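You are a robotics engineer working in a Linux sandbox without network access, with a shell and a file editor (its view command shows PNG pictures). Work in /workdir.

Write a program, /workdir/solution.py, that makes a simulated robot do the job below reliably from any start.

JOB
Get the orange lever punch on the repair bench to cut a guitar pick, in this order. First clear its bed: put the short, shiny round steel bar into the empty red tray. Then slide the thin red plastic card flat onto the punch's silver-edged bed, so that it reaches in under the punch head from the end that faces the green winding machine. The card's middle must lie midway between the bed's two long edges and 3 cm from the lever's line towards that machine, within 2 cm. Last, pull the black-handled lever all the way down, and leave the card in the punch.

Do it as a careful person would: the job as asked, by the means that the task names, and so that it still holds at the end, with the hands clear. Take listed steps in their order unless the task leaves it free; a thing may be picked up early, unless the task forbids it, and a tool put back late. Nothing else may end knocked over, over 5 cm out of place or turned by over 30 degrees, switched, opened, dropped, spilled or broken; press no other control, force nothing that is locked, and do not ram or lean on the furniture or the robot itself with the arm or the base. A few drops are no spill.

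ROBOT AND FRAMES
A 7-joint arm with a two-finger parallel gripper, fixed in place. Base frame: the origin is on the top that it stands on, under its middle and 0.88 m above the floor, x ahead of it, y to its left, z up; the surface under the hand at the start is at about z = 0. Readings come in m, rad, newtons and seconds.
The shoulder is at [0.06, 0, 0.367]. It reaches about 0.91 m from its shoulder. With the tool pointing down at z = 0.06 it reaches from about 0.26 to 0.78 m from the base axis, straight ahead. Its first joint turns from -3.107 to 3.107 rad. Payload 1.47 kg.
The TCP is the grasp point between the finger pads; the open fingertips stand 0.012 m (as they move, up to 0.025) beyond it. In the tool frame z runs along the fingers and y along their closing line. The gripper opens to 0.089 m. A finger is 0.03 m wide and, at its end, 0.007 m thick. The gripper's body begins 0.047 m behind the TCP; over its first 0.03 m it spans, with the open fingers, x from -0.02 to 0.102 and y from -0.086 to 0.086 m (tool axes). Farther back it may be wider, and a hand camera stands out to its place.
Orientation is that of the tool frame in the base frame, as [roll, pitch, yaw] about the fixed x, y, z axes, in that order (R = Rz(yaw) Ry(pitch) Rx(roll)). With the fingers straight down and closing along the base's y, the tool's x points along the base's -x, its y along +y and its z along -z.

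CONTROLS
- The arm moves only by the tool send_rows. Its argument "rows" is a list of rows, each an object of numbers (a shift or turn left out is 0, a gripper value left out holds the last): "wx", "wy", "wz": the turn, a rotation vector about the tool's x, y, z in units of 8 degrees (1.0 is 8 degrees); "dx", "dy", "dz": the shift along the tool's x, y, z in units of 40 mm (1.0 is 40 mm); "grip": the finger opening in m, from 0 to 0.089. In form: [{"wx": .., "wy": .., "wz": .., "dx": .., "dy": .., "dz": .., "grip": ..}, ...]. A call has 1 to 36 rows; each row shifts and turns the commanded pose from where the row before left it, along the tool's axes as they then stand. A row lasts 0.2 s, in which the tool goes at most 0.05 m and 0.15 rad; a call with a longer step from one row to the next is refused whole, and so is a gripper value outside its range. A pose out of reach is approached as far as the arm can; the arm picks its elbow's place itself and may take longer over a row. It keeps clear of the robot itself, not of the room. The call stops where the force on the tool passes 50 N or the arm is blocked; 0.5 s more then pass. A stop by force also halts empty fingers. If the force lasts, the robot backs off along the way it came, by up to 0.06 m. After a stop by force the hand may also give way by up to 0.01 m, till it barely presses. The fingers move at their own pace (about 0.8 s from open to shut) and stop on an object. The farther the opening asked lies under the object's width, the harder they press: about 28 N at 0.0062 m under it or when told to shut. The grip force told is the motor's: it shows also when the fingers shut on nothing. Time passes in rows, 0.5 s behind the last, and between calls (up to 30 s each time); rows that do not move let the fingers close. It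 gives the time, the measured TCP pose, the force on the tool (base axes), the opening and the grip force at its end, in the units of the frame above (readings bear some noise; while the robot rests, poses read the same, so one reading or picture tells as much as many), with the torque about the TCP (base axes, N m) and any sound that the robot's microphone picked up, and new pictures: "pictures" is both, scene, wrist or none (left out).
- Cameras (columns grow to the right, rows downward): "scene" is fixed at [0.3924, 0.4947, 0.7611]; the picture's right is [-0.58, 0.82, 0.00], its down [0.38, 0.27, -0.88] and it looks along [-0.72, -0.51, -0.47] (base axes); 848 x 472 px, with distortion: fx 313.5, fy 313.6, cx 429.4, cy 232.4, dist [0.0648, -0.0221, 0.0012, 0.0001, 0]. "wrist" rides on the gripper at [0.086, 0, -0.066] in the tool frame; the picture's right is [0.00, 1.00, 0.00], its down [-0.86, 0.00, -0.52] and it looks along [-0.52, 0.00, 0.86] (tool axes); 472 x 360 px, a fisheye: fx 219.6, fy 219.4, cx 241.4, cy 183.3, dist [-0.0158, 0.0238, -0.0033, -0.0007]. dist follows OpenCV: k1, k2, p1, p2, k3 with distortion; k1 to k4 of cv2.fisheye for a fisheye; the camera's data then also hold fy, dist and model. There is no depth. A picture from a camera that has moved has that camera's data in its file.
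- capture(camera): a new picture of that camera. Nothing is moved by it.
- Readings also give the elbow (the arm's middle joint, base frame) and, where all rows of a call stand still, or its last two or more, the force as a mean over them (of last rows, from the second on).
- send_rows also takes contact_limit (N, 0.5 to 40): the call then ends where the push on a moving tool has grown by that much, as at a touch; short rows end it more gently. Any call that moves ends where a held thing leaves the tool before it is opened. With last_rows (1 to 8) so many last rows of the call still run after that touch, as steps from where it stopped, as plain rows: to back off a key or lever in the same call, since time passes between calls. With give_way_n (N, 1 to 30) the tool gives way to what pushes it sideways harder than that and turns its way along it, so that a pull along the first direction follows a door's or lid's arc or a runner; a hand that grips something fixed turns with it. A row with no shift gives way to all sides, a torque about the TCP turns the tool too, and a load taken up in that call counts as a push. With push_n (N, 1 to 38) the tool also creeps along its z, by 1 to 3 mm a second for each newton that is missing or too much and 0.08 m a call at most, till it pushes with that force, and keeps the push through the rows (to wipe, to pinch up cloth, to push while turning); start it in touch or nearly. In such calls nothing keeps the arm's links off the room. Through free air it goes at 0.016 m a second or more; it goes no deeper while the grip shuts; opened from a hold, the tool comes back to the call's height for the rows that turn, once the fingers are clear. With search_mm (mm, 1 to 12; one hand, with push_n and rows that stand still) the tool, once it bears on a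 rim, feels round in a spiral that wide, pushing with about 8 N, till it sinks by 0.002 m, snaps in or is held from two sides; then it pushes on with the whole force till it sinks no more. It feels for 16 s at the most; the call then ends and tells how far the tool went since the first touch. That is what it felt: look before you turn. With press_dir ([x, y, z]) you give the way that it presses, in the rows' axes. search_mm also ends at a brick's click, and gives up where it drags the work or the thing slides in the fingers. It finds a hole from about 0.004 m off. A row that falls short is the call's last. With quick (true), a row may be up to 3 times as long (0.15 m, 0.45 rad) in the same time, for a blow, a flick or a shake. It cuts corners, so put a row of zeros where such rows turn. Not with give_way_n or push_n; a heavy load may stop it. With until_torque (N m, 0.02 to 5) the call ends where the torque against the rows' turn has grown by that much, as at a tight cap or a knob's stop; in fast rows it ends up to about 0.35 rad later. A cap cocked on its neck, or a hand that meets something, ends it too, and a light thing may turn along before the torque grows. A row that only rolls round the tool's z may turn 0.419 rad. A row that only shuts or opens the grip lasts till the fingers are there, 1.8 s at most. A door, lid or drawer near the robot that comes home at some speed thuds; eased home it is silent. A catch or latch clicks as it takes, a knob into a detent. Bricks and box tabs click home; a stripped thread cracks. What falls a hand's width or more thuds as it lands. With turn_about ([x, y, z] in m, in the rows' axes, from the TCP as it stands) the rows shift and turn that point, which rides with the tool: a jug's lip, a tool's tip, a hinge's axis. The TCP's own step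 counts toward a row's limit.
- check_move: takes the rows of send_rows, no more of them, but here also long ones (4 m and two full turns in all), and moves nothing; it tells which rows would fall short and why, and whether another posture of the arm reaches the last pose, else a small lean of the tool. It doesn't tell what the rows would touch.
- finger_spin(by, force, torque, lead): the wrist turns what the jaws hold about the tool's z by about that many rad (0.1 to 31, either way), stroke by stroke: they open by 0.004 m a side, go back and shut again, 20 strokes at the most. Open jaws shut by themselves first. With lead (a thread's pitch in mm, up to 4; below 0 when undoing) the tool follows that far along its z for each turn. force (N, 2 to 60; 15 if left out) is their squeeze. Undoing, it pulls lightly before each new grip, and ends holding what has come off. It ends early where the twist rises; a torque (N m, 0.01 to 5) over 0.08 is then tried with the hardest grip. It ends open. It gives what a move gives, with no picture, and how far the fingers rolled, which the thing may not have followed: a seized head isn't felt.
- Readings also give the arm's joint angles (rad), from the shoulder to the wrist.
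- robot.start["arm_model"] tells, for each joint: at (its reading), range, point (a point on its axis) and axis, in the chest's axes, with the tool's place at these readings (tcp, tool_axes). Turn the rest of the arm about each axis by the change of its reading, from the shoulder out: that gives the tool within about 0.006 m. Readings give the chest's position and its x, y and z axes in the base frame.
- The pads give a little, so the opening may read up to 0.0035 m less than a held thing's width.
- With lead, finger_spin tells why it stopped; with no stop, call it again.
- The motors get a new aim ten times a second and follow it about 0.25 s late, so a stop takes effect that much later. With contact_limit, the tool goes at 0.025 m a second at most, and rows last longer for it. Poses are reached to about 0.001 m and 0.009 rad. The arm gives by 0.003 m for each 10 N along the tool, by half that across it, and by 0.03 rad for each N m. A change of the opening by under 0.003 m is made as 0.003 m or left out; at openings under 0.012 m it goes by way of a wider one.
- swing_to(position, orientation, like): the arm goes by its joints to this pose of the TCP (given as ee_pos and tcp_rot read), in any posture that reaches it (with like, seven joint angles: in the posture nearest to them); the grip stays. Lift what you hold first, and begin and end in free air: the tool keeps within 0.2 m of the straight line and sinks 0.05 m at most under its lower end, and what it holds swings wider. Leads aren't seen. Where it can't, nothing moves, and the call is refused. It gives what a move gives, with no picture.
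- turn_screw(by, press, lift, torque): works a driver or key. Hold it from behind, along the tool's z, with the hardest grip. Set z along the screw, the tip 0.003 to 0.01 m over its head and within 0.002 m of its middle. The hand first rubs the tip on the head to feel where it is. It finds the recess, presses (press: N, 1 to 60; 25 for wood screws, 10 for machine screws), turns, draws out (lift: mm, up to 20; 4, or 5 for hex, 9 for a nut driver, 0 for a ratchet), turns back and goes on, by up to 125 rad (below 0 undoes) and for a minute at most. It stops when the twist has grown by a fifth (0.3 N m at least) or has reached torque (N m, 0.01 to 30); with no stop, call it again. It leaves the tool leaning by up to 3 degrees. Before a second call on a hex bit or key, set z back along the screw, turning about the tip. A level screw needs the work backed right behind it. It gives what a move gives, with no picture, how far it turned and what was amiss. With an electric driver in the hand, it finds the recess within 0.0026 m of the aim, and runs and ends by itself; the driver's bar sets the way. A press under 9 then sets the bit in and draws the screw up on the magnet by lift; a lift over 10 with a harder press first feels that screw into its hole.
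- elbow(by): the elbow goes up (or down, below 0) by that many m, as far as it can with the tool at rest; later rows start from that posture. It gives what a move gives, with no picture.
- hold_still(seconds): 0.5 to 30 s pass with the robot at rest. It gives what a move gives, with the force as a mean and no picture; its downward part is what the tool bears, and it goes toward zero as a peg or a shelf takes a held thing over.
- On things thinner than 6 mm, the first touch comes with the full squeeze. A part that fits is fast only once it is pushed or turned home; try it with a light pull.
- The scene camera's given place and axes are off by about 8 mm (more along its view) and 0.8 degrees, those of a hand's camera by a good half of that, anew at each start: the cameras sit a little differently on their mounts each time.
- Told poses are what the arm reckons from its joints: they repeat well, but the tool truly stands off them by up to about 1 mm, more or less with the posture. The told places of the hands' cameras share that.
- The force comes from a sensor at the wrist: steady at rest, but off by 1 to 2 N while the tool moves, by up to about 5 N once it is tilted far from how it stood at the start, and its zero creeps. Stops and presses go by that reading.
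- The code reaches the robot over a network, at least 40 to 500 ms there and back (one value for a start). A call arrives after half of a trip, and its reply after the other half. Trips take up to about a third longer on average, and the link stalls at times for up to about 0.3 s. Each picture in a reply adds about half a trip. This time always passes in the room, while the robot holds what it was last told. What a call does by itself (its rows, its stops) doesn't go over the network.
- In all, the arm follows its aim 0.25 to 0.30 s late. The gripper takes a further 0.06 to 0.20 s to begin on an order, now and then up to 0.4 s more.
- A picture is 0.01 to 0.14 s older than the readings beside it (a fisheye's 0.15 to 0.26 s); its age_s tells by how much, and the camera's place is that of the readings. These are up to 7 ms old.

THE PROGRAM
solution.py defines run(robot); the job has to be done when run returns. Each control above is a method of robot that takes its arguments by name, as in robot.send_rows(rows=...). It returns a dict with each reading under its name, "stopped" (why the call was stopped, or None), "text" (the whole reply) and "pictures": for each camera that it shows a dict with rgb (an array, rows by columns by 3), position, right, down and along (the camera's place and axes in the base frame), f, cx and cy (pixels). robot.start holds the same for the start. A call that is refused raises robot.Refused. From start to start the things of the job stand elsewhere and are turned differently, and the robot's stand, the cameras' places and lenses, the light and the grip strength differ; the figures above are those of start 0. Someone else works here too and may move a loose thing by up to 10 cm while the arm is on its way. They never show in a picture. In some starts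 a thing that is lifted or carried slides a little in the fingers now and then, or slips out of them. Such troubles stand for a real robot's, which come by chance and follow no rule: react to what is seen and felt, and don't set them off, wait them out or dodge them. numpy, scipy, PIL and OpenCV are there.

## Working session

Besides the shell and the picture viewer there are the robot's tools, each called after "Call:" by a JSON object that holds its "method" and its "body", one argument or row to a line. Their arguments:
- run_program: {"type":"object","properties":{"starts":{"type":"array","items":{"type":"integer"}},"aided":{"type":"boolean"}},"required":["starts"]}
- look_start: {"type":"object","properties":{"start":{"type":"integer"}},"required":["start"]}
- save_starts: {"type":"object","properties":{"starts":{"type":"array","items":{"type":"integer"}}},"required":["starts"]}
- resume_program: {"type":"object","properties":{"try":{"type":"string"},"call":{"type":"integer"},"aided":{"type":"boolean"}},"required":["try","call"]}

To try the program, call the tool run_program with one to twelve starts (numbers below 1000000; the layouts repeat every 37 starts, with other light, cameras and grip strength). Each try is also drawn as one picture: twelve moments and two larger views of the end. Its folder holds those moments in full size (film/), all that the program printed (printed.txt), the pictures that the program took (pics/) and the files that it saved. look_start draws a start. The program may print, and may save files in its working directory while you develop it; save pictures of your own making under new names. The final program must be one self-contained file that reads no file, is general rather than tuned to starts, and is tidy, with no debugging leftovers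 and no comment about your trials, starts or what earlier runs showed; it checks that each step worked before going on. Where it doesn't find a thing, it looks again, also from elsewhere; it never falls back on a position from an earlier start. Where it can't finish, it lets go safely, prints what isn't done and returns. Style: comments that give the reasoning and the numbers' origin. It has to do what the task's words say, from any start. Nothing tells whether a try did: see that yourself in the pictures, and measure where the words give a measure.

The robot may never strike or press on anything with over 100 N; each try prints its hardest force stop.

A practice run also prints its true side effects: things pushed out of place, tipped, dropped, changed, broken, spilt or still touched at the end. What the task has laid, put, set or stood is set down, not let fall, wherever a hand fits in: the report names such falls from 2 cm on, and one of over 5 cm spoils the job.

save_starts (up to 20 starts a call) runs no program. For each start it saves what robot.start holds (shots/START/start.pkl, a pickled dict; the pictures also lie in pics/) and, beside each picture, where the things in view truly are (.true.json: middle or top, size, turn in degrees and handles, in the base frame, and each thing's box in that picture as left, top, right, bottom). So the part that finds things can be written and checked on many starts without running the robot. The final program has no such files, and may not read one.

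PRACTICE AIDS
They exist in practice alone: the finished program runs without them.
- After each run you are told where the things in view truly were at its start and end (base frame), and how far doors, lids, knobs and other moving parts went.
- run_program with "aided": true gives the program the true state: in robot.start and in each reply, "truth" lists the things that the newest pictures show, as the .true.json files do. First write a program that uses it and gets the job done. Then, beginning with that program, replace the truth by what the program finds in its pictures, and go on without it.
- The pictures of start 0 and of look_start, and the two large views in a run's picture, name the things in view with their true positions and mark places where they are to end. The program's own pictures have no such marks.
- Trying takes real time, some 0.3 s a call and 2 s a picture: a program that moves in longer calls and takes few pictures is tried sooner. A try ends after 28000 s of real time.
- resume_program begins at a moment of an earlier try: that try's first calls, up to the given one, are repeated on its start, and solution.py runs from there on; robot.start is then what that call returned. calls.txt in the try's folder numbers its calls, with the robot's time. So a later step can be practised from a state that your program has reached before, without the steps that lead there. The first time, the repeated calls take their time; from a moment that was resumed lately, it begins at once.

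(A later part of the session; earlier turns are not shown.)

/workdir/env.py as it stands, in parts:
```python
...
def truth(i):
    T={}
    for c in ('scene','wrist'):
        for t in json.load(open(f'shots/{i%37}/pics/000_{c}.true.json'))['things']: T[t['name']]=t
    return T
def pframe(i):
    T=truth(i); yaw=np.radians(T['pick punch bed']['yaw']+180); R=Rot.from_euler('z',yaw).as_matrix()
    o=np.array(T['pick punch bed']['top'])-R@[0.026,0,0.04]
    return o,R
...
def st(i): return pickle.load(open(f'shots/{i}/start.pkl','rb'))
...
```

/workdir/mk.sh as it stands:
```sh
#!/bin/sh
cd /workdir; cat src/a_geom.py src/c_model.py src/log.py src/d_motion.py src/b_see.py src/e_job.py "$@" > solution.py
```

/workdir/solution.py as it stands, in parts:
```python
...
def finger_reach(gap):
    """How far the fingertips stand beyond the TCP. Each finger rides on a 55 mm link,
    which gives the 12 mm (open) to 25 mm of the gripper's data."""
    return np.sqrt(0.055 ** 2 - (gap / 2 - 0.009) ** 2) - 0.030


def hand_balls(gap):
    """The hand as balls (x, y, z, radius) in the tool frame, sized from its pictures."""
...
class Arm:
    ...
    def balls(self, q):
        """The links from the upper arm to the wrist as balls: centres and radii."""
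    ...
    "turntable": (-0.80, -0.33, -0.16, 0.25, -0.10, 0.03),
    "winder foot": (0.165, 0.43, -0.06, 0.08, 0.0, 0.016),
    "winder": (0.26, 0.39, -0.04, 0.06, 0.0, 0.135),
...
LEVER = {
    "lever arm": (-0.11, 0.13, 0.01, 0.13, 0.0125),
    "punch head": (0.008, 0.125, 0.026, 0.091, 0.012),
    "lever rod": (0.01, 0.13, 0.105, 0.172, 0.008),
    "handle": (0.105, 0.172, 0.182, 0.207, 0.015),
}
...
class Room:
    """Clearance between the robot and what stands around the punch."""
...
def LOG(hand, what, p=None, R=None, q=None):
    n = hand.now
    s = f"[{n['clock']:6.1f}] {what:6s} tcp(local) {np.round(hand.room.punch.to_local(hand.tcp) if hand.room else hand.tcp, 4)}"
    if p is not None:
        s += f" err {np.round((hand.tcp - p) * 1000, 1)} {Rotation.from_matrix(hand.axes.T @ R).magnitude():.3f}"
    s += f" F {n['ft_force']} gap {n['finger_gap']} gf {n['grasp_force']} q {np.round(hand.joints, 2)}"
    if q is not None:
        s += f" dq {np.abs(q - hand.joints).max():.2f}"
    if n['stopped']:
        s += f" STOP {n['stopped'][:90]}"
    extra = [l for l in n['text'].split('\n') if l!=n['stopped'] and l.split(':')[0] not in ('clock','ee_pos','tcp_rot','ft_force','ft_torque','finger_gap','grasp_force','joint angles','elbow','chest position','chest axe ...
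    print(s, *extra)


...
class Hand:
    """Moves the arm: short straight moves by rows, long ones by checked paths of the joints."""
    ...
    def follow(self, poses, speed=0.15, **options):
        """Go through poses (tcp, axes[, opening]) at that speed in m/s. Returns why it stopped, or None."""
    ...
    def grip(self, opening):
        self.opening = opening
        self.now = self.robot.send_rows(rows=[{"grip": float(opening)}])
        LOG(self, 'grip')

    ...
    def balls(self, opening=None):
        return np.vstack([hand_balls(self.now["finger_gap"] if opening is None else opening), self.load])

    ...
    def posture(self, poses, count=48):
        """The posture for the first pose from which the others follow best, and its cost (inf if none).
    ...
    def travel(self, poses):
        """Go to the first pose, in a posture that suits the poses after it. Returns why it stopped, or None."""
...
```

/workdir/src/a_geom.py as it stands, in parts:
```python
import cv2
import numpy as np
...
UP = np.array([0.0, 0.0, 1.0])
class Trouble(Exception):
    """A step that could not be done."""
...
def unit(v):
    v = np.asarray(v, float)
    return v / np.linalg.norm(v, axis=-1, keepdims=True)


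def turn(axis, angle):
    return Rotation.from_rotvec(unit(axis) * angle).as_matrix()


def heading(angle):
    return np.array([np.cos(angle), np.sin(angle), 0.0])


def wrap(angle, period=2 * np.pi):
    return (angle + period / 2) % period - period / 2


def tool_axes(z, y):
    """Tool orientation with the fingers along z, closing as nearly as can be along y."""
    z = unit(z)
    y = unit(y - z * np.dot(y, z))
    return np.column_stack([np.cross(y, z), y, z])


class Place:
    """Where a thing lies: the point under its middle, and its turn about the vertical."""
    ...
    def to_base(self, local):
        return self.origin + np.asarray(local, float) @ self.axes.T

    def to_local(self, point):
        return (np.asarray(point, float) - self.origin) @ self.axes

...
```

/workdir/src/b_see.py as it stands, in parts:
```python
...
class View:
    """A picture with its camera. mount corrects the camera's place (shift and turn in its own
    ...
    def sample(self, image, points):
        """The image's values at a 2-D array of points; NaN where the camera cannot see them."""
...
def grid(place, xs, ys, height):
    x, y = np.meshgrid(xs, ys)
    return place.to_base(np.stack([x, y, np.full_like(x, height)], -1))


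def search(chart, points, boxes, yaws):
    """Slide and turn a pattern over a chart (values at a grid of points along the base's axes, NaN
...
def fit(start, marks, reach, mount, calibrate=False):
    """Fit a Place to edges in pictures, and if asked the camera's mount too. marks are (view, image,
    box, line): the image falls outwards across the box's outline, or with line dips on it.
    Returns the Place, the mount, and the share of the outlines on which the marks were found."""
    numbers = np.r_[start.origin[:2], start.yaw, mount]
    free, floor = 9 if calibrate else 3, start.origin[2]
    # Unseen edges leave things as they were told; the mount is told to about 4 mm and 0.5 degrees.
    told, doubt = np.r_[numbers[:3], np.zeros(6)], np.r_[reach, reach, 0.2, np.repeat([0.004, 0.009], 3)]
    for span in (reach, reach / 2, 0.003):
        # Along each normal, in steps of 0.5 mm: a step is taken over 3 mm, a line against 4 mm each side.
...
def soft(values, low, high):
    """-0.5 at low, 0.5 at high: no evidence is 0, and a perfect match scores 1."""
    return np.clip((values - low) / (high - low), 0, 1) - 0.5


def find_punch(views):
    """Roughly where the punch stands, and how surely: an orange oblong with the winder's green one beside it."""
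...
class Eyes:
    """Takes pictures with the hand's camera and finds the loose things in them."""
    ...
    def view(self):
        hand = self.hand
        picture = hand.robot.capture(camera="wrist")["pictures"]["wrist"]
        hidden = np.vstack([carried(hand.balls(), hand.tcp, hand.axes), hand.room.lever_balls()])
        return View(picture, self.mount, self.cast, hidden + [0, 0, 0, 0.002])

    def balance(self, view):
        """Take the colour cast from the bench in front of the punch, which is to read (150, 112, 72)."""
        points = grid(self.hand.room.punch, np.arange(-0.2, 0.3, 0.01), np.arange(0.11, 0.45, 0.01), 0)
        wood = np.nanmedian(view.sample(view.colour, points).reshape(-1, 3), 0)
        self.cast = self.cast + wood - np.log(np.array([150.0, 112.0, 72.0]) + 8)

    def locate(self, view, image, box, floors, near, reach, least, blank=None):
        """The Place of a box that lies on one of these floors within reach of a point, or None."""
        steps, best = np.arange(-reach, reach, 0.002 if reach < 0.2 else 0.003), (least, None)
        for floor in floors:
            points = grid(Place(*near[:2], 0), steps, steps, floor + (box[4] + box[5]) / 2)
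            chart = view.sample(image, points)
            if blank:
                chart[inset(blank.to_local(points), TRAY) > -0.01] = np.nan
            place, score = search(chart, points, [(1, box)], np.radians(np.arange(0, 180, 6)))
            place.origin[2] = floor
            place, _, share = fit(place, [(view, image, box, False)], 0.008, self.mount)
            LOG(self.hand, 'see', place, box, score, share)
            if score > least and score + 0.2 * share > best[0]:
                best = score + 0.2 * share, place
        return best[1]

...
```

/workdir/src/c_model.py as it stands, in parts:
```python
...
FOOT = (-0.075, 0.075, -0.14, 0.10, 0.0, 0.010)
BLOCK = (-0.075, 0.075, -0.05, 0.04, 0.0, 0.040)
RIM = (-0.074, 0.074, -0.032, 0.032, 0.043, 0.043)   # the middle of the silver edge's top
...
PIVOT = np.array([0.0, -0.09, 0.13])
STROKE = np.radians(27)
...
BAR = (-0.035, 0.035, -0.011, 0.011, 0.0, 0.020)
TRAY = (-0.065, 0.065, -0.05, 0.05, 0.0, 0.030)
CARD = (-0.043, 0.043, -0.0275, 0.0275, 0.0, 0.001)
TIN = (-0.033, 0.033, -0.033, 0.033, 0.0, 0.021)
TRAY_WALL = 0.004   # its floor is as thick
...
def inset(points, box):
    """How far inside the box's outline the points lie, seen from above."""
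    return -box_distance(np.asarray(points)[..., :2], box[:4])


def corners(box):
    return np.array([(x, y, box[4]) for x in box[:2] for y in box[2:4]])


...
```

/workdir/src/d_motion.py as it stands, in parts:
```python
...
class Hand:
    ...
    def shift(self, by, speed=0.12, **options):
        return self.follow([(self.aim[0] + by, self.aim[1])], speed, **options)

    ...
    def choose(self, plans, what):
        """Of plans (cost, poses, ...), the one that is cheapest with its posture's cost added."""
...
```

```bash
cd /workdir && python3 - <<'E'
s=open('src/b_see.py').read()
s=s[:s.index("    def locate(self")]+'''    def locate(self, view, image, box, floor, near, reach, least, blank=None):
        """A box lying on that floor within reach of a point: (how good the match is, Place or None)."""
        steps = np.arange(-reach, reach, 0.002 if reach < 0.2 else 0.003)
        points = grid(Place(*near[:2], 0), steps, steps, floor + (box[4] + box[5]) / 2)
        chart = view.sample(image, points)
        if blank:
            chart[inset(blank.to_local(points), TRAY) > -0.008] = np.nan
        place, score = search(chart, points, [(1, box)], np.radians(np.arange(0, 180, 6)))
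        place.origin[2] = floor
        place, _, share = fit(place, [(view, image, box, False)], 0.008, self.mount)
        LOG(self.hand, 'see', place, box, score, share)
        return (score + 0.3 * share, place) if score > least else (0, None)

    def tray(self, view, near, reach):
        return self.locate(view, soft(view.redness, 0.1, 0.5), TRAY, 0.0, near, reach, 0.65)[1]

    def card(self, view, near, reach):
        """The card's size in the picture tells whether it lies on the bench, the tin or the bed."""
        found = [self.locate(view, soft(view.redness, 0.1, 0.5), CARD, floor, near, reach, 0.55, self.hand.room.tray)
                 for floor in (0.0, TIN[5], BLOCK[5])]
        return max(found, key=lambda match: match[0])[1]

    def bar(self, view, near, reach):
        """Steel is colder than wood and paint, and not green or blue. The bar's flanks mirror what
        it lies on, so it shows as a strip near its top."""
        room, strip = self.hand.room, (-0.034, 0.034, -0.01, 0.01, 0.015, 0.015)
        steel = np.where(view.redness > -0.4, soft(-view.warmth, -0.9, -0.2), -0.5)
        found = [self.locate(view, steel, strip, floor, near, reach, 0.52) for floor in (TRAY_WALL, BLOCK[5])]
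        found = [(score, bar) for score, bar in found if bar and abs(room.floor(bar.origin) - bar.origin[2]) < 0.015]
        bar = max(found, key=lambda match: match[0], default=(0, None))[1]
        if bar:
            bar.origin[2] = room.floor(bar.origin)
        return bar
'''
open('src/b_see.py','w').write(s)
E
cat > src/e_job.py <<'E'


# ---------------------------------------------------------------- the job

CAMERA = np.array([0.086, 0.0, -0.066])   # in the tool frame
FLOORS = ("bench", "foot", "bed", "winder foot")
# 30 mm from the lever's line is asked for; the silver edge lets the card's middle come to 29 mm.
CARD_GOAL = np.array([0.026, 0.0, BLOCK[5]])


def lip_pose(lip, ahead, slope, gap):
    """One finger above the other, pointing ahead and down by slope degrees, the lower pad's front edge at lip."""
    axes = tool_axes(ahead * np.cos(np.radians(slope)) - UP * np.sin(np.radians(slope)), UP)
    return lip + axes[:, 1] * gap / 2 - axes[:, 2] * finger_reach(gap), axes, gap


class Job:
    def __init__(self, robot):
        self.robot, self.hand = robot, Hand(robot)
        self.eyes = Eyes(self.hand)
        self.bar = self.card = None   # where each was last known to be
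        self.hold = None              # the tool's place and axes in the held bar's frame

    room = property(lambda self: self.hand.room)
    punch = property(lambda self: self.hand.room.punch)

    # ---- looking

    def look_from(self, tcp, camera_side, lean=0.0):
        """A picture from a place in the punch's frame, the open fingers down and out of its way."""
        axes = tool_axes(-UP, np.cross(-UP, camera_side)) @ turn([0, 1, 0], lean)
        self.hand.travel([(self.punch.to_base(tcp), self.punch.axes @ axes)])
        self.hand.grip(0.08)
        return self.eyes.view()

    def overview(self):
        return self.look_from([0.07, 0.20, 0.28], [0, 1, 0], lean=0.25)

    def bed_view(self, end=1):
        """From the bed's end the lever does not hide it."""
        return self.look_from([0.09 * end, 0.02, 0.20], [end, 0, 0])

    def look_at(self, point, whim=0.0):
        """A picture from above a point, past whatever stands near it; whim makes for another side."""
        hand, plans = self.hand, []
        for yaw in self.punch.yaw + np.radians(np.arange(0, 360, 45)):
            axes = tool_axes(-UP, np.cross(-UP, heading(yaw)))
            for back, height in product((0.0, 0.05, 0.09), (0.16, 0.22)):
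                poses = [(point + back * heading(yaw) + height * UP, axes)]
                sight = np.linspace([*CAMERA, 0], [-back, 0, height, 0.045], 10)[:-1]
                if hand.leeway(poses, hand.balls(0.08)) > 0.02:
                    hidden = max(0, -hand.leeway(poses, sight, FLOORS + ("tray", "tin")))
                    plans.append((30 * hidden + 3 * (back + height) + whim * hand.random.random(), poses))
        hand.travel(*hand.choose(plans, "look"))
        hand.grip(0.08)
        return self.eyes.view()

    def seek(self, locate, near, name):
        """Find a thing: where it was, again from another side, then all over the bench."""
        around = [self.punch.to_base([x, y, 0]) for x, y in
                  ((0.08, 0), (-0.08, 0), (0.08, 0.2), (-0.13, 0.2), (0.15, 0.38), (0.3, 0.2), (-0.22, 0))]
        spots = [near, near] + sorted(around, key=lambda spot: np.linalg.norm(spot - near))
        for tries, spot in enumerate(spots):
            found = locate(self.look_at(spot, whim=0.6 * (tries == 1)), spot, 0.16)
            if found and np.linalg.norm((found.origin - spot)[:2]) > 0.05:   # measured best from above
                found = locate(self.look_at(found.origin), found.origin, 0.08)
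            if found:
                return found
        raise Trouble(f"the {name} is nowhere to be seen")

    def survey(self):
        """Find the punch, and from three sides of it how the hand's camera truly sits."""
        hand, eyes = self.hand, self.eyes
        views = [View(self.robot.start["pictures"][name]) for name in ("scene", "wrist")]
        punch, score = find_punch(views)
        for angle in (0.0, 1.3, 2.6, 3.9):
            if score > 0.45:   # one good picture gives about 0.5
                break
            # Near the arm's own base and high up the hand is clear of anything on the bench.
            tcp = 0.33 * unit(hand.tcp * [1, 1, 0]) + 0.53 * UP
            hand.follow([(hand.tcp + 0.03 * UP, hand.axes), (tcp, hand.axes),
                         (tcp, hand.axes @ turn(UP, -1.3 * np.sign(self.robot.start["joint angles"][6]) * bool(angle)))])
            views = [View(self.robot.capture(camera=name)["pictures"][name]) for name in ("scene", "wrist")]
            punch, score = find_punch(views)
        if score <= 0.45:
            raise Trouble("the punch is nowhere to be seen")
        hand.room = Room(punch)
        hand.grip(0.04)
        front = self.overview()
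        self.room.punch = fit(punch, [(view, view.warmth, FOOT, False) for view in (views[1], front)], 0.03,
                              eyes.mount)[0]
        views = [front, self.bed_view(-1), self.bed_view(1)]
        marks = [(view, view.warmth, box, box is RIM) for view in views for box in (FOOT, RIM)]
        self.room.punch, mount, share = fit(self.punch, marks, 0.012, eyes.mount, calibrate=True)
        LOG(hand, 'punch', self.punch.origin, np.degrees(self.punch.yaw), score, share, mount)
        if share < 0.35:   # about half of the outlines show in these pictures
            raise Trouble("the punch's outline does not fit")
        eyes.mount = mount
        eyes.balance(front)
        front, middle = View(front.picture, eyes.mount, eyes.cast, front.hidden), self.punch.to_base([0.05, 0.27, 0])
        self.room.tray = eyes.tray(front, middle, 0.33) or self.seek(eyes.tray, middle, "tray")
        self.note_card(eyes.card(front, middle, 0.33))
        self.bar = Place(*self.punch.to_base(CARD_GOAL)[:2], 0, BLOCK[5])

    def note_card(self, card):
        """The tin is hidden under the card: it is taken to be under its middle when first seen there."""
        if card and card.origin[2] == TIN[5]:
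            if not self.room.tin or np.linalg.norm(card.origin - self.room.tin.origin) > 0.04:
                self.room.tin = Place(*card.origin[:2], card.yaw)
        self.card = card or self.card

    # ---- the bar

    def bar_grasp(self):
        """The best grip on the bar, across it or end to end, leaning as the lever demands."""
        hand, bar, plans = self.hand, self.bar, []
        along, across = bar.axes[:, 0], bar.axes[:, 1]
        middle, local = bar.origin + BAR[5] / 2 * UP, self.punch.to_local(bar.origin)
        on_bed = bar.origin[2] == BLOCK[5]
        spare = BAR[5] / 2 - (0.0045 if on_bed else 0.002)   # the fingers pass over the 3 mm silver edge
        away = self.punch.axes[:, 0] * np.sign(local[0]) * max(0.0, 0.06 - abs(local[0])) * on_bed
        grips = [(across, along, 2 * BAR[3], 0.038, offset, roll)
                 for offset in (0, -0.01, 0.01, -0.02, 0.02) for roll in (0, -0.15, 0.15)]
        grips.append((along, across, 2 * BAR[1], 0.087, 0, 0))
        for (closing, pads, width, opening, offset, roll), pitch, side in product(
                grips, np.radians([0, -12, 12, -22, 22, -32, 32, -44, 44]), (-1, 1)):
            lean = turn(pads, roll) @ turn(closing, pitch)
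            axes = tool_axes(lean @ -UP, side * lean @ closing)
            (x_rise, y_rise, z_rise), z = axes[2], axes[:, 2]
            # A leaning pad holds with its lower corner, as deep as the floor lets it.
            corner = np.clip(0.018 * x_rise, -0.009, 0.009)
            depth = (spare - (0.015 - abs(corner)) * abs(x_rise) - (opening / 2 + 0.007) * abs(y_rise)) / -z_rise
            tcp = middle + offset * along + corner * axes[:, 0] + (depth - finger_reach(width)) * z
            load = np.array([(*(middle + step * along - tcp) @ axes, 0.012) for step in np.linspace(-0.025, 0.025, 5)])
            poses = [(tcp + move, axes) for move in (-0.06 * z, 0, 0.008 * UP, 0.008 * UP + away, 0.03 * UP + away)]
            leeway = min(hand.leeway(poses[:2], hand_balls(opening), FLOORS),
                         hand.leeway(poses[1:2], hand_balls(opening)) + 0.008,
                         hand.leeway(poses[2:], np.vstack([hand_balls(width), load]), FLOORS + ("tray",)))
            if leeway > 0.003:
                cost = (80 * (spare - depth) + 25 * abs(offset) + 0.4 * abs(pitch) + 4 * width
                        + 80 * max(0, 0.010 - leeway))
                hold = (tcp - middle) @ bar.axes, bar.axes.T @ axes
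                plans.append((cost, poses, width, opening, load, hold))
        return hand.choose(plans, "grip the bar")

    def pick_bar(self):
        hand = self.hand
        for _ in range(4):
            poses, width, opening, load, hold = self.bar_grasp()
            hand.grip(opening)
            hand.travel(poses)
            planned, seen = self.bar, self.eyes.bar(self.eyes.view(), self.bar.origin, 0.12)
            if seen is None or seen.near(planned, 0.008, 0.15):   # none: the fingers hide it
                break
            self.bar = self.seek(self.eyes.bar, seen.origin, "bar")
        else:
            raise Trouble("the bar does not stay put")
        if hand.follow(poses[1:2], 0.025, contact_limit=4):
            if np.linalg.norm(hand.tcp - poses[1][0]) > 0.004:
                raise Trouble("the fingers met something on the way to the bar")
            hand.shift(0.001 * UP)
        hand.grip(0)
        if abs(hand.gap - width) > 0.005:
            hand.grip(opening)
            raise Trouble("the fingers missed the bar")
        hand.load, self.hold = load, hold
        hand.follow(poses[2:], 0.06)

    def bar_rest(self):
        """The best way to set the held bar down in the tray: poses above and in it."""
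        hand, tray, plans = self.hand, self.room.tray, []
        fingers = hand_balls(min(hand.gap + 0.012, 0.087))
        for yaw, roll, (x, y) in product(np.radians(np.arange(0, 360, 30)), (0, -0.35, 0.35),
                                         ((0, 0), (-0.018, 0), (0.018, 0), (0, -0.018), (0, 0.018))):
            middle = tray.to_base([x, y, TRAY_WALL + BAR[5] / 2])
            bar_axes = turn(UP, tray.yaw + yaw) @ turn([1, 0, 0], roll)
            tcp, axes = middle + bar_axes @ self.hold[0], bar_axes @ self.hold[1]
            poses = [(tcp + 0.05 * UP, axes), (tcp, axes)]
            leeway = hand.leeway(poses, np.vstack([fingers, hand.load]), ("bench",))
            if leeway > 0.004:
                plans.append((abs(roll) + 0.5 * (1 + axes[2, 2]) + 80 * max(0, 0.016 - leeway), poses))
        return hand.choose(plans, "set the bar into the tray")[0]

    def put_bar(self):
        hand, room = self.hand, self.room
        for _ in range(4):
            poses = self.bar_rest()
            hand.travel(poses)
            planned, seen = room.tray, self.eyes.tray(self.eyes.view(), room.tray.origin, 0.19)
            room.tray = seen or self.seek(self.eyes.tray, planned.origin, "tray")
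            if seen and seen.near(planned, 0.006, 0.1):
                break
        else:
            raise Trouble("the tray does not stay put")
        floor, axes = poses[1]
        hand.follow([(floor - 0.004 * UP, axes)], 0.025, contact_limit=2.5)
        if hand.tcp[2] > floor[2] + 0.022:
            raise Trouble("the bar met something above the tray")
        if hand.tcp[2] > floor[2] + 0.006:   # it has tipped in the fingers: pressing on levels it
            hand.follow([(floor, axes)], 0.015, contact_limit=10)
        self.bar = Place(*room.tray.origin[:2], 0, TRAY_WALL)
        hand.grip(min(hand.gap + 0.012, 0.087))
        hand.load = hand.load[:0]
        hand.follow(poses[:1])

    def bar_in_tray(self):
        self.bar = self.seek(self.eyes.bar, self.bar.origin, "bar")
        if self.bar.origin[2] != TRAY_WALL:
            return False
        return inset(self.room.tray.to_local(self.bar.to_base(corners(BAR))), TRAY).min() > -0.002

    def clear_bed(self):
        if not self.hand.holding:
            if self.bar_in_tray():
                return
            self.pick_bar()
        self.put_bar()
        if not self.bar_in_tray():
            raise Trouble("the bar is not in the tray")

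    # ---- the card

    def drag(self, poses):
        """From the first pose down until the fingers touch, then through the others' places with 2.5 N on them."""
        hand = self.hand
        hand.follow([(poses[0][0] + 0.008 * UP, poses[0][1])], 0.06)
        if not hand.shift(-0.016 * UP, 0.015, contact_limit=2):
            raise Trouble("the fingers found no card to touch")
        rise = (hand.tcp[2] - poses[0][0][2]) * UP
        hand.follow([hand.aim, hand.aim] + [(tcp + rise, axes) for tcp, axes, *_ in poses[1:]], 0.015,
                    push_n=2.5, press_dir=(hand.axes.T @ -UP).tolist())
        hand.shift(0.012 * UP, 0.06)

    def card_lip(self, back, height, slope, gap=0.022):
        """A pose at the card's end that is turned from the robot, measured from its middle and the bench."""
        ahead = self.card.axes[:, 0] * np.sign(self.card.axes[:, 0] @ self.punch.axes[:, 1])
        return lip_pose(self.card.origin * [1, 1, 0] - back * ahead + height * UP, ahead, slope, gap)

    def face_card(self):
        """Bring the hand over the card's end and measure the card from there."""
        hand = self.hand
        hand.grip(0.022)
        for _ in range(4):
            planned = self.card
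            hand.travel([self.card_lip(0.03, 0.08, 42), self.card_lip(0.06, 0.01, 33)])
            seen = self.eyes.card(self.eyes.view(), planned.origin, 0.15)
            self.note_card(seen or self.seek(self.eyes.card, planned.origin, "card"))
            if seen and seen.near(planned, 0.015, 0.2):
                return
            hand.grip(0.022)
        raise Trouble("the card does not stay put")

    def pick_card(self):
        """Take the card by its faces. It overhangs its tin by 10 mm only, so it is first slid out."""
        hand, lip = self.hand, self.card_lip
        self.note_card(self.seek(self.eyes.card, (self.card or self.punch).origin, "card"))
        for _ in range(4):
            if self.card.origin[2] != TIN[5]:
                raise Trouble("the card is not on its tin")
            self.face_card()
            # With its middle 22 mm off the tin's, the card still rests safely and overhangs by 32 mm.
            ahead = unit(lip(0, 0, 0)[1][:, 2])
            miss = (self.room.tin.origin - 0.022 * ahead - self.card.origin) * [1, 1, 0]
            if abs(miss @ ahead) < 0.005:
                break
            # The lower finger's outer edge lies 5 mm under its lip; it presses over the tin.
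            tcp, axes, _ = lip(-0.016, TIN[5] + 0.006, 42)
            self.drag([(tcp, axes), (tcp + miss, axes)])
            self.card = Place(*(self.card.origin + miss)[:2], self.card.yaw, TIN[5])
        else:
            raise Trouble("the card does not slide")
        # The lower finger's knuckle comes to the bench when its lip is at 7.5 mm.
        hand.follow([lip(0.06, 0.05, 33), lip(0.055, 0.016, 33)], 0.08)
        if hand.follow([lip(0.055, 0.0095, 33), lip(0.023, 0.0095, 33)], 0.025, contact_limit=6):
            raise Trouble("the finger met something on its way under the card")
        # The hand rises and levels while it shuts, so that the card is lifted and not pinched down on the tin.
        rise, level = lip(0.021, 0.020, 27)[:2], lip(0.019, 0.030, 19)[:2]
        hand.follow([(*rise, 0), (*level, 0), (*level, 0)], 0.1)
        hand.grip(0)
        if not 0.0005 < hand.gap < 0.004:
            hand.grip(0.022)
            raise Trouble("the fingers missed the card")
        hand.load = np.array([(x, 0, z, 0.012) for x in (-0.018, 0.018) for z in (0.03, 0.055, 0.08)])
        hand.follow([lip(0.02, 0.07, 19, 0)], 0.06)

    def lay_card(self):
        """Set the card's front edge on the bed, slide it in, and lower its back on the lower finger."""
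        hand, length, gap = self.hand, 2 * CARD[1], 0.014

        def lip(x, height, slope, gap):
            return lip_pose(self.punch.to_base([x, 0, height]), -self.punch.axes[:, 0], slope, gap)

        # The winder's crank lets the hand come no flatter than this.
        hand.travel([lip(0.08, 0.13, 50, 0), lip(0.07, 0.05, 58, gap)])
        hand.follow([lip(0.06, 0.10, 50, 0)], 0.06)
        hand.follow([lip(0.06, 0.07, 50, 0)], 0.012, contact_limit=1.5)
        height = (hand.tcp + hand.axes[:, 2] * finger_reach(0))[2]
        depth = length - (height - BLOCK[5]) / np.sin(np.radians(50))   # of the card between the pads
        front = CARD_GOAL[0] - length / 2 + 0.008   # it slides on by about this as its back comes down
        LOG(hand, 'depth', depth)

        def under(tilt, slope, gap):
            tilt, down = np.radians([tilt, slope])
            return lip(front + length * np.cos(tilt) - depth * np.cos(down),
                       max(0.049, BLOCK[5] + length * np.sin(tilt) - depth * np.sin(down)), slope, gap)

        hand.follow([under(50, 50, 0)], 0.03)
        hand.grip(gap)
        hand.load = hand.load[:0]
        self.card = Place(*self.punch.to_base(CARD_GOAL)[:2], self.punch.yaw, BLOCK[5])
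        hand.follow([under(40, 53, gap), under(30, 56, gap), under(16, 58, gap), lip(0.085, 0.049, 62, gap)], 0.035)
        hand.follow([lip(0.09, 0.11, 65, gap)])

    def card_miss(self):
        """Look at the bed: the card's place against its goal, as a shift in the punch's frame and a turn."""
        near = self.punch.to_base(CARD_GOAL)
        self.card = self.eyes.card(self.bed_view(), near, 0.12) or self.seek(self.eyes.card, near, "card")
        return self.punch.to_local(self.card.origin) - CARD_GOAL, wrap(self.card.yaw - self.punch.yaw, np.pi)

    def load_card(self):
        if not self.hand.holding:
            self.pick_card()
        self.lay_card()
        LOG(self.hand, 'miss', *self.card_miss())

    # ---- the lever

    def pull_lever(self):
        """Bear down on the handle with it in the notch between the fingertips: its spring is too
        strong for the pads' friction."""
        hand, punch, gap = self.hand, self.punch, 0.012
        y0, z0, y1, z1, radius = LEVER["handle"]
        down = unit([0, z1 - z0, y0 - y1])
        seat = np.array([0, y0 + 0.6 * (y1 - y0), z0 + 0.6 * (z1 - z0)]) - (radius - 0.002 + finger_reach(gap)) * down

        def pose(angle, side, above=0.0):
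            swing = turn([-1, 0, 0], angle)
            return (punch.to_base(PIVOT + swing @ (seat - above * down - PIVOT)),
                    punch.axes @ swing @ tool_axes(down, np.array([side, 0, 0])))

        def reached():
            (_, y, z), (_, rest_y, rest_z) = punch.to_local(hand.tcp) - PIVOT, seat - PIVOT
            return np.arctan2(rest_z, rest_y) - np.arctan2(z, y)

        poses, side = hand.choose([(0, [pose(0, side, 0.03), pose(STROKE / 2, side), pose(STROKE, side)], side)
                                   for side in (-1, 1)], "work the lever")
        hand.grip(gap)
        hand.travel(poses)
        unloaded = hand.force
        hand.follow([pose(angle, side) for angle in np.linspace(0, STROKE - 0.03, 8)], 0.04)
        # The arm gives under the load, so it goes on in steps of 2 mm until the lever no longer follows.
        for angle in STROKE - 0.03 + 0.008 * np.arange(1, 16):
            before = reached()
            hand.follow([pose(angle, side)], 0.02)
            push = np.linalg.norm(hand.force - unloaded)
            LOG(hand, 'lever', np.degrees(angle), np.degrees(reached()), push)
            if push > 42 or (reached() - before < 0.004 and reached() > STROKE - 0.012):
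                break
        done = reached() > STROKE - 0.02 and push > 2
        hand.follow([pose(angle, side) for angle in np.linspace(STROKE, 0, 7)] + [pose(0, side, 0.04)], 0.06)
        if not done:
            raise Trouble("the lever did not go all the way down")

    # ---- troubles

    def back_off(self):
        """After a trouble: out of whatever the fingers are in, the way that leaves most room."""
        hand = self.hand
        if not hand.holding:
            if len(hand.load):   # it has fallen, somewhere under the hand
                fallen = Place(*hand.tcp[:2], 0)
                self.bar, self.card = (fallen, self.card) if self.hold else (self.bar, fallen)
            hand.load, self.hold = hand.load[:0], None
        if hand.room:
            ways = [0.04 * unit(up * UP - back * hand.axes[:, 2]) for up, back in ((1, 0), (1, 1), (0, 1))]
            hand.shift(max(ways, key=lambda way: hand.leeway([(hand.tcp + way / 2, hand.axes),
                                                              (hand.tcp + way, hand.axes)], hand.balls())), 0.06)


def run(robot):
    job = Job(robot)
    steps = [(job.survey, "finding the punch and the tray"), (job.clear_bed, "putting the bar into the tray"),
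             (job.load_card, "sliding the card into the punch"), (job.pull_lever, "pulling the lever")]
    for number, (step, name) in enumerate(steps):
        for _ in range(5):
            try:
                step()
                break
            except (Trouble, robot.Refused) as trouble:
                print(f"{name}: {trouble}"[:150])
                LOG(job.hand, 'TROUBLE', str(trouble)[:100])
                job.back_off()
        else:
            print("Not done:", "; ".join(name for _, name in steps[number:]))
            return
    job.overview()
    print("Done.")
E
sed -i 's/^import cv2/from itertools import product\n\nimport cv2/' src/a_geom.py
./mk.sh; cat > k3.py <<'E'
exec(open('solution.py').read())
from env import st,pframe,truth
import time
class Fake:
    def __init__(s,i): s.start=st(i)
def mk(i):
    job=Job(Fake(i)); o,Rp=pframe(i); P=Place(o[0],o[1],np.arctan2(Rp[1,0],Rp[0,0])); job.hand.room=Room(P); T=truth(i)
    t=T['reject tray']; job.room.tray=Place(*t['centre'][:2],np.radians(t['yaw']))
    t=T['celluloid blank']; job.note_card(Place(*t['centre'][:2],np.radians(t['yaw']),0.021))
    t=T['steel tone bar']; job.bar=Place(*t['centre'][:2],np.radians(t['yaw']),0.04)
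    q,c=job.hand.posture([(P.to_base([0.09,0.02,0.2]),P.axes@tool_axes(-UP,np.array([0,-1.,0])))]); job.hand.now=dict(job.hand.now); job.hand.now['joint angles']=q
    return job,P
if __name__=='__main__':
  for i in range(37):
    job,P=mk(i); hand=job.hand; t=time.time()
    out=f"{i:2d} bar {np.round(P.to_local(job.bar.origin)[:2],3)} {np.degrees(wrap(job.bar.yaw-P.yaw,np.pi)):4.0f}"
    try:
        poses,width,opening,load,hold=job.bar_grasp()
        out+=f" w={width} z={np.round(poses[0][1][:,2]@P.axes,2)} off={hold[0][0]:.3f} lee={hand.leeway(poses[:2],hand_balls(opening),FLOORS):.3f}"
        hand.load,job.hold=load,hold; hand.now['finger_gap']=width
        poses=job.bar_rest()
        out+=f" | z={np.round(poses[0][1][:,2]@P.axes,2)} lee={hand.leeway(poses,hand.balls(width+0.012),('bench',)):.3f} c={hand.posture(poses)[1]:.2f}"
    except Trouble as e: out+=' '+str(e)
    print(out,f'{time.time()-t:.1f}s')
E
python3 k3.py
```

```text
 0 bar [0.033 0.015]   53 w=0.022 z=[-0.42 -0.35 -0.84] off=0.027 lee=0.013 | z=[-0.04 -0.54 -0.84] lee=0.006 c=2.41 3.1s
 1 bar [ 0.046 -0.021]   80 w=0.022 z=[-0.23 -0.67 -0.71] off=0.033 lee=0.003 | z=[-0.66 -0.25 -0.71] lee=0.004 c=0.69 2.0s
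 2 bar [0.038 0.005]   86 w=0.07 z=[-0.37  0.03 -0.93] off=0.000 lee=0.004 | z=[-0.23 -0.3  -0.93] lee=0.006 c=0.21 1.8s
 3 bar [ 0.034 -0.011]  -50 no room to grip the bar 1.1s
 4 bar [0.033 0.004]  -14 w=0.022 z=[-0.04 -0.14 -0.99] off=0.020 lee=0.004 | z=[ 0.15 -0.02 -0.99] lee=0.013 c=0.22 2.2s
 5 bar [ 0.032 -0.006]  -14 w=0.022 z=[-0.36  0.09 -0.93] off=0.022 lee=0.011 | z=[-0.4   0.29 -0.87] lee=0.006 c=0.21 2.4s
 6 bar [ 0.038 -0.018]  -60 no room to grip the bar 1.4s
 7 bar [0.058 0.001]   87 w=0.07 z=[ 0.  0. -1.] off=0.000 lee=0.006 | z=[ 0.  0. -1.] lee=0.009 c=0.70 2.2s
 8 bar [0.045 0.   ]  -90 w=0.07 z=[-0.21 -0.   -0.98] off=-0.000 lee=0.008 no room to set the bar into the tray 1.8s
 9 bar [ 0.036 -0.015]   65 no room to grip the bar 1.3s
10 bar [0.045 0.   ]  -90 w=0.07 z=[-0.21 -0.   -0.98] off=-0.000 lee=0.008 | z=[-0.2  -0.04 -0.98] lee=0.009 c=0.57 1.4s
11 bar [0.034 0.012]  -36 w=0.022 z=[-0.38  0.11 -0.92] off=-0.024 lee=0.006 | z=[-0.41 -0.06 -0.91] lee=0.006 c=0.09 1.9s
12 bar [0.045 0.   ]  -90 w=0.07 z=[-0.21 -0.   -0.98] off=-0.000 lee=0.008 | z=[ 0.01 -0.21 -0.98] lee=0.009 c=1.75 2.2s
13 bar [0.039 0.007]   50 w=0.022 z=[-0.45 -0.53 -0.72] off=0.020 lee=0.012 | z=[-0.64 -0.26 -0.72] lee=0.010 c=0.18 3.1s
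14 bar [0.045 0.   ]  -90 w=0.07 z=[-0.21 -0.   -0.98] off=-0.000 lee=0.008 no room to set the bar into the tray 1.8s
15 bar [ 0.046 -0.   ]  -90 w=0.07 z=[-0.21  0.   -0.98] off=0.000 lee=0.009 | z=[-0.19  0.09 -0.98] lee=0.009 c=0.51 2.1s
16 bar [0.045 0.   ]  -90 w=0.07 z=[-0.21 -0.   -0.98] off=-0.000 lee=0.008 | z=[-0.04  0.2  -0.98] lee=0.009 c=0.28 1.9s
17 bar [0.045 0.   ]  -90 w=0.07 z=[-0.21 -0.   -0.98] off=-0.000 lee=0.008 | z=[-0.53  0.02 -0.85] lee=0.008 c=0.17 2.0s
18 bar [0.045 0.   ]  -90 w=0.07 z=[-0.21 -0.   -0.98] off=-0.000 lee=0.008 | z=[ 0.14  0.   -0.99] lee=0.005 c=2.36 1.8s
19 bar [ 0.039 -0.018]  -57 no room to grip the bar 1.4s
20 bar [ 0.042 -0.017]   63 no room to grip the bar 1.4s
21 bar [ 0.033 -0.02 ]  -54 no room to grip the bar 1.3s
22 bar [ 0.044 -0.021]  -14 w=0.022 z=[ 0.  0. -1.] off=0.020 lee=0.007 | z=[ 0.  0. -1.] lee=0.009 c=0.83 2.1s
23 bar [0.047 0.013]  -82 w=0.07 z=[-0.21 -0.03 -0.98] off=-0.000 lee=0.017 | z=[ 0.06 -0.2  -0.98] lee=0.009 c=1.44 1.8s
24 bar [0.045 0.   ]  -90 w=0.07 z=[-0.21 -0.   -0.98] off=-0.000 lee=0.008 no room to set the bar into the tray 1.2s
25 bar [ 0.05  -0.021]   65 w=0.022 z=[-0.34 -0.43 -0.84] off=0.027 lee=0.010 | z=[-0.51  0.19 -0.84] lee=0.010 c=0.19 2.4s
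26 bar [0.045 0.   ]  -90 w=0.07 z=[-0.21 -0.   -0.98] off=-0.000 lee=0.008 | z=[-0.4  -0.35 -0.85] lee=0.008 c=0.20 1.7s
27 bar [0.045 0.   ]  -90 w=0.07 z=[-0.21 -0.   -0.98] off=-0.000 lee=0.008 | z=[-0.07 -0.53 -0.85] lee=0.006 c=1.05 1.6s
28 bar [0.045 0.   ]  -90 w=0.07 z=[-0.21 -0.   -0.98] off=-0.000 lee=0.008 no room to set the bar into the tray 1.4s
29 bar [0.036 0.007]   66 w=0.022 z=[-0.28 -0.63 -0.72] off=0.030 lee=0.006 | z=[-0.61  0.34 -0.72] lee=0.005 c=0.79 2.1s
30 bar [ 0.039 -0.022]   17 w=0.022 z=[ 0.  0. -1.] off=0.020 lee=0.010 | z=[ 0.  0. -1.] lee=0.017 c=0.87 2.0s
31 bar [0.045 0.   ]  -90 w=0.07 z=[-0.21 -0.   -0.98] off=-0.000 lee=0.008 no room to set the bar into the tray 1.4s
32 bar [0.045 0.   ]  -90 w=0.07 z=[-0.21 -0.   -0.98] off=-0.000 lee=0.008 | z=[-0.21 -0.02 -0.98] lee=0.009 c=0.18 1.5s
33 bar [ 0.047 -0.019]  -52 w=0.07 z=[-0.55 -0.43 -0.72] off=0.000 lee=0.003 | z=[-0.69  0.04 -0.72] lee=0.007 c=0.20 2.1s
34 bar [ 0.045 -0.001]  -90 w=0.07 z=[-0.21  0.   -0.98] off=0.000 lee=0.008 | z=[ 0.28 -0.45 -0.85] lee=0.008 c=2.23 1.6s
35 bar [0.047 0.008]    3 w=0.022 z=[ 0.  0. -1.] off=0.000 lee=0.007 no room to set the bar into the tray 1.8s
36 bar [0.044 0.015]   62 w=0.022 z=[-0.36 -0.41 -0.84] off=-0.017 lee=0.011 | z=[-0.54 -0.05 -0.84] lee=0.010 c=0.11 3.2s
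```

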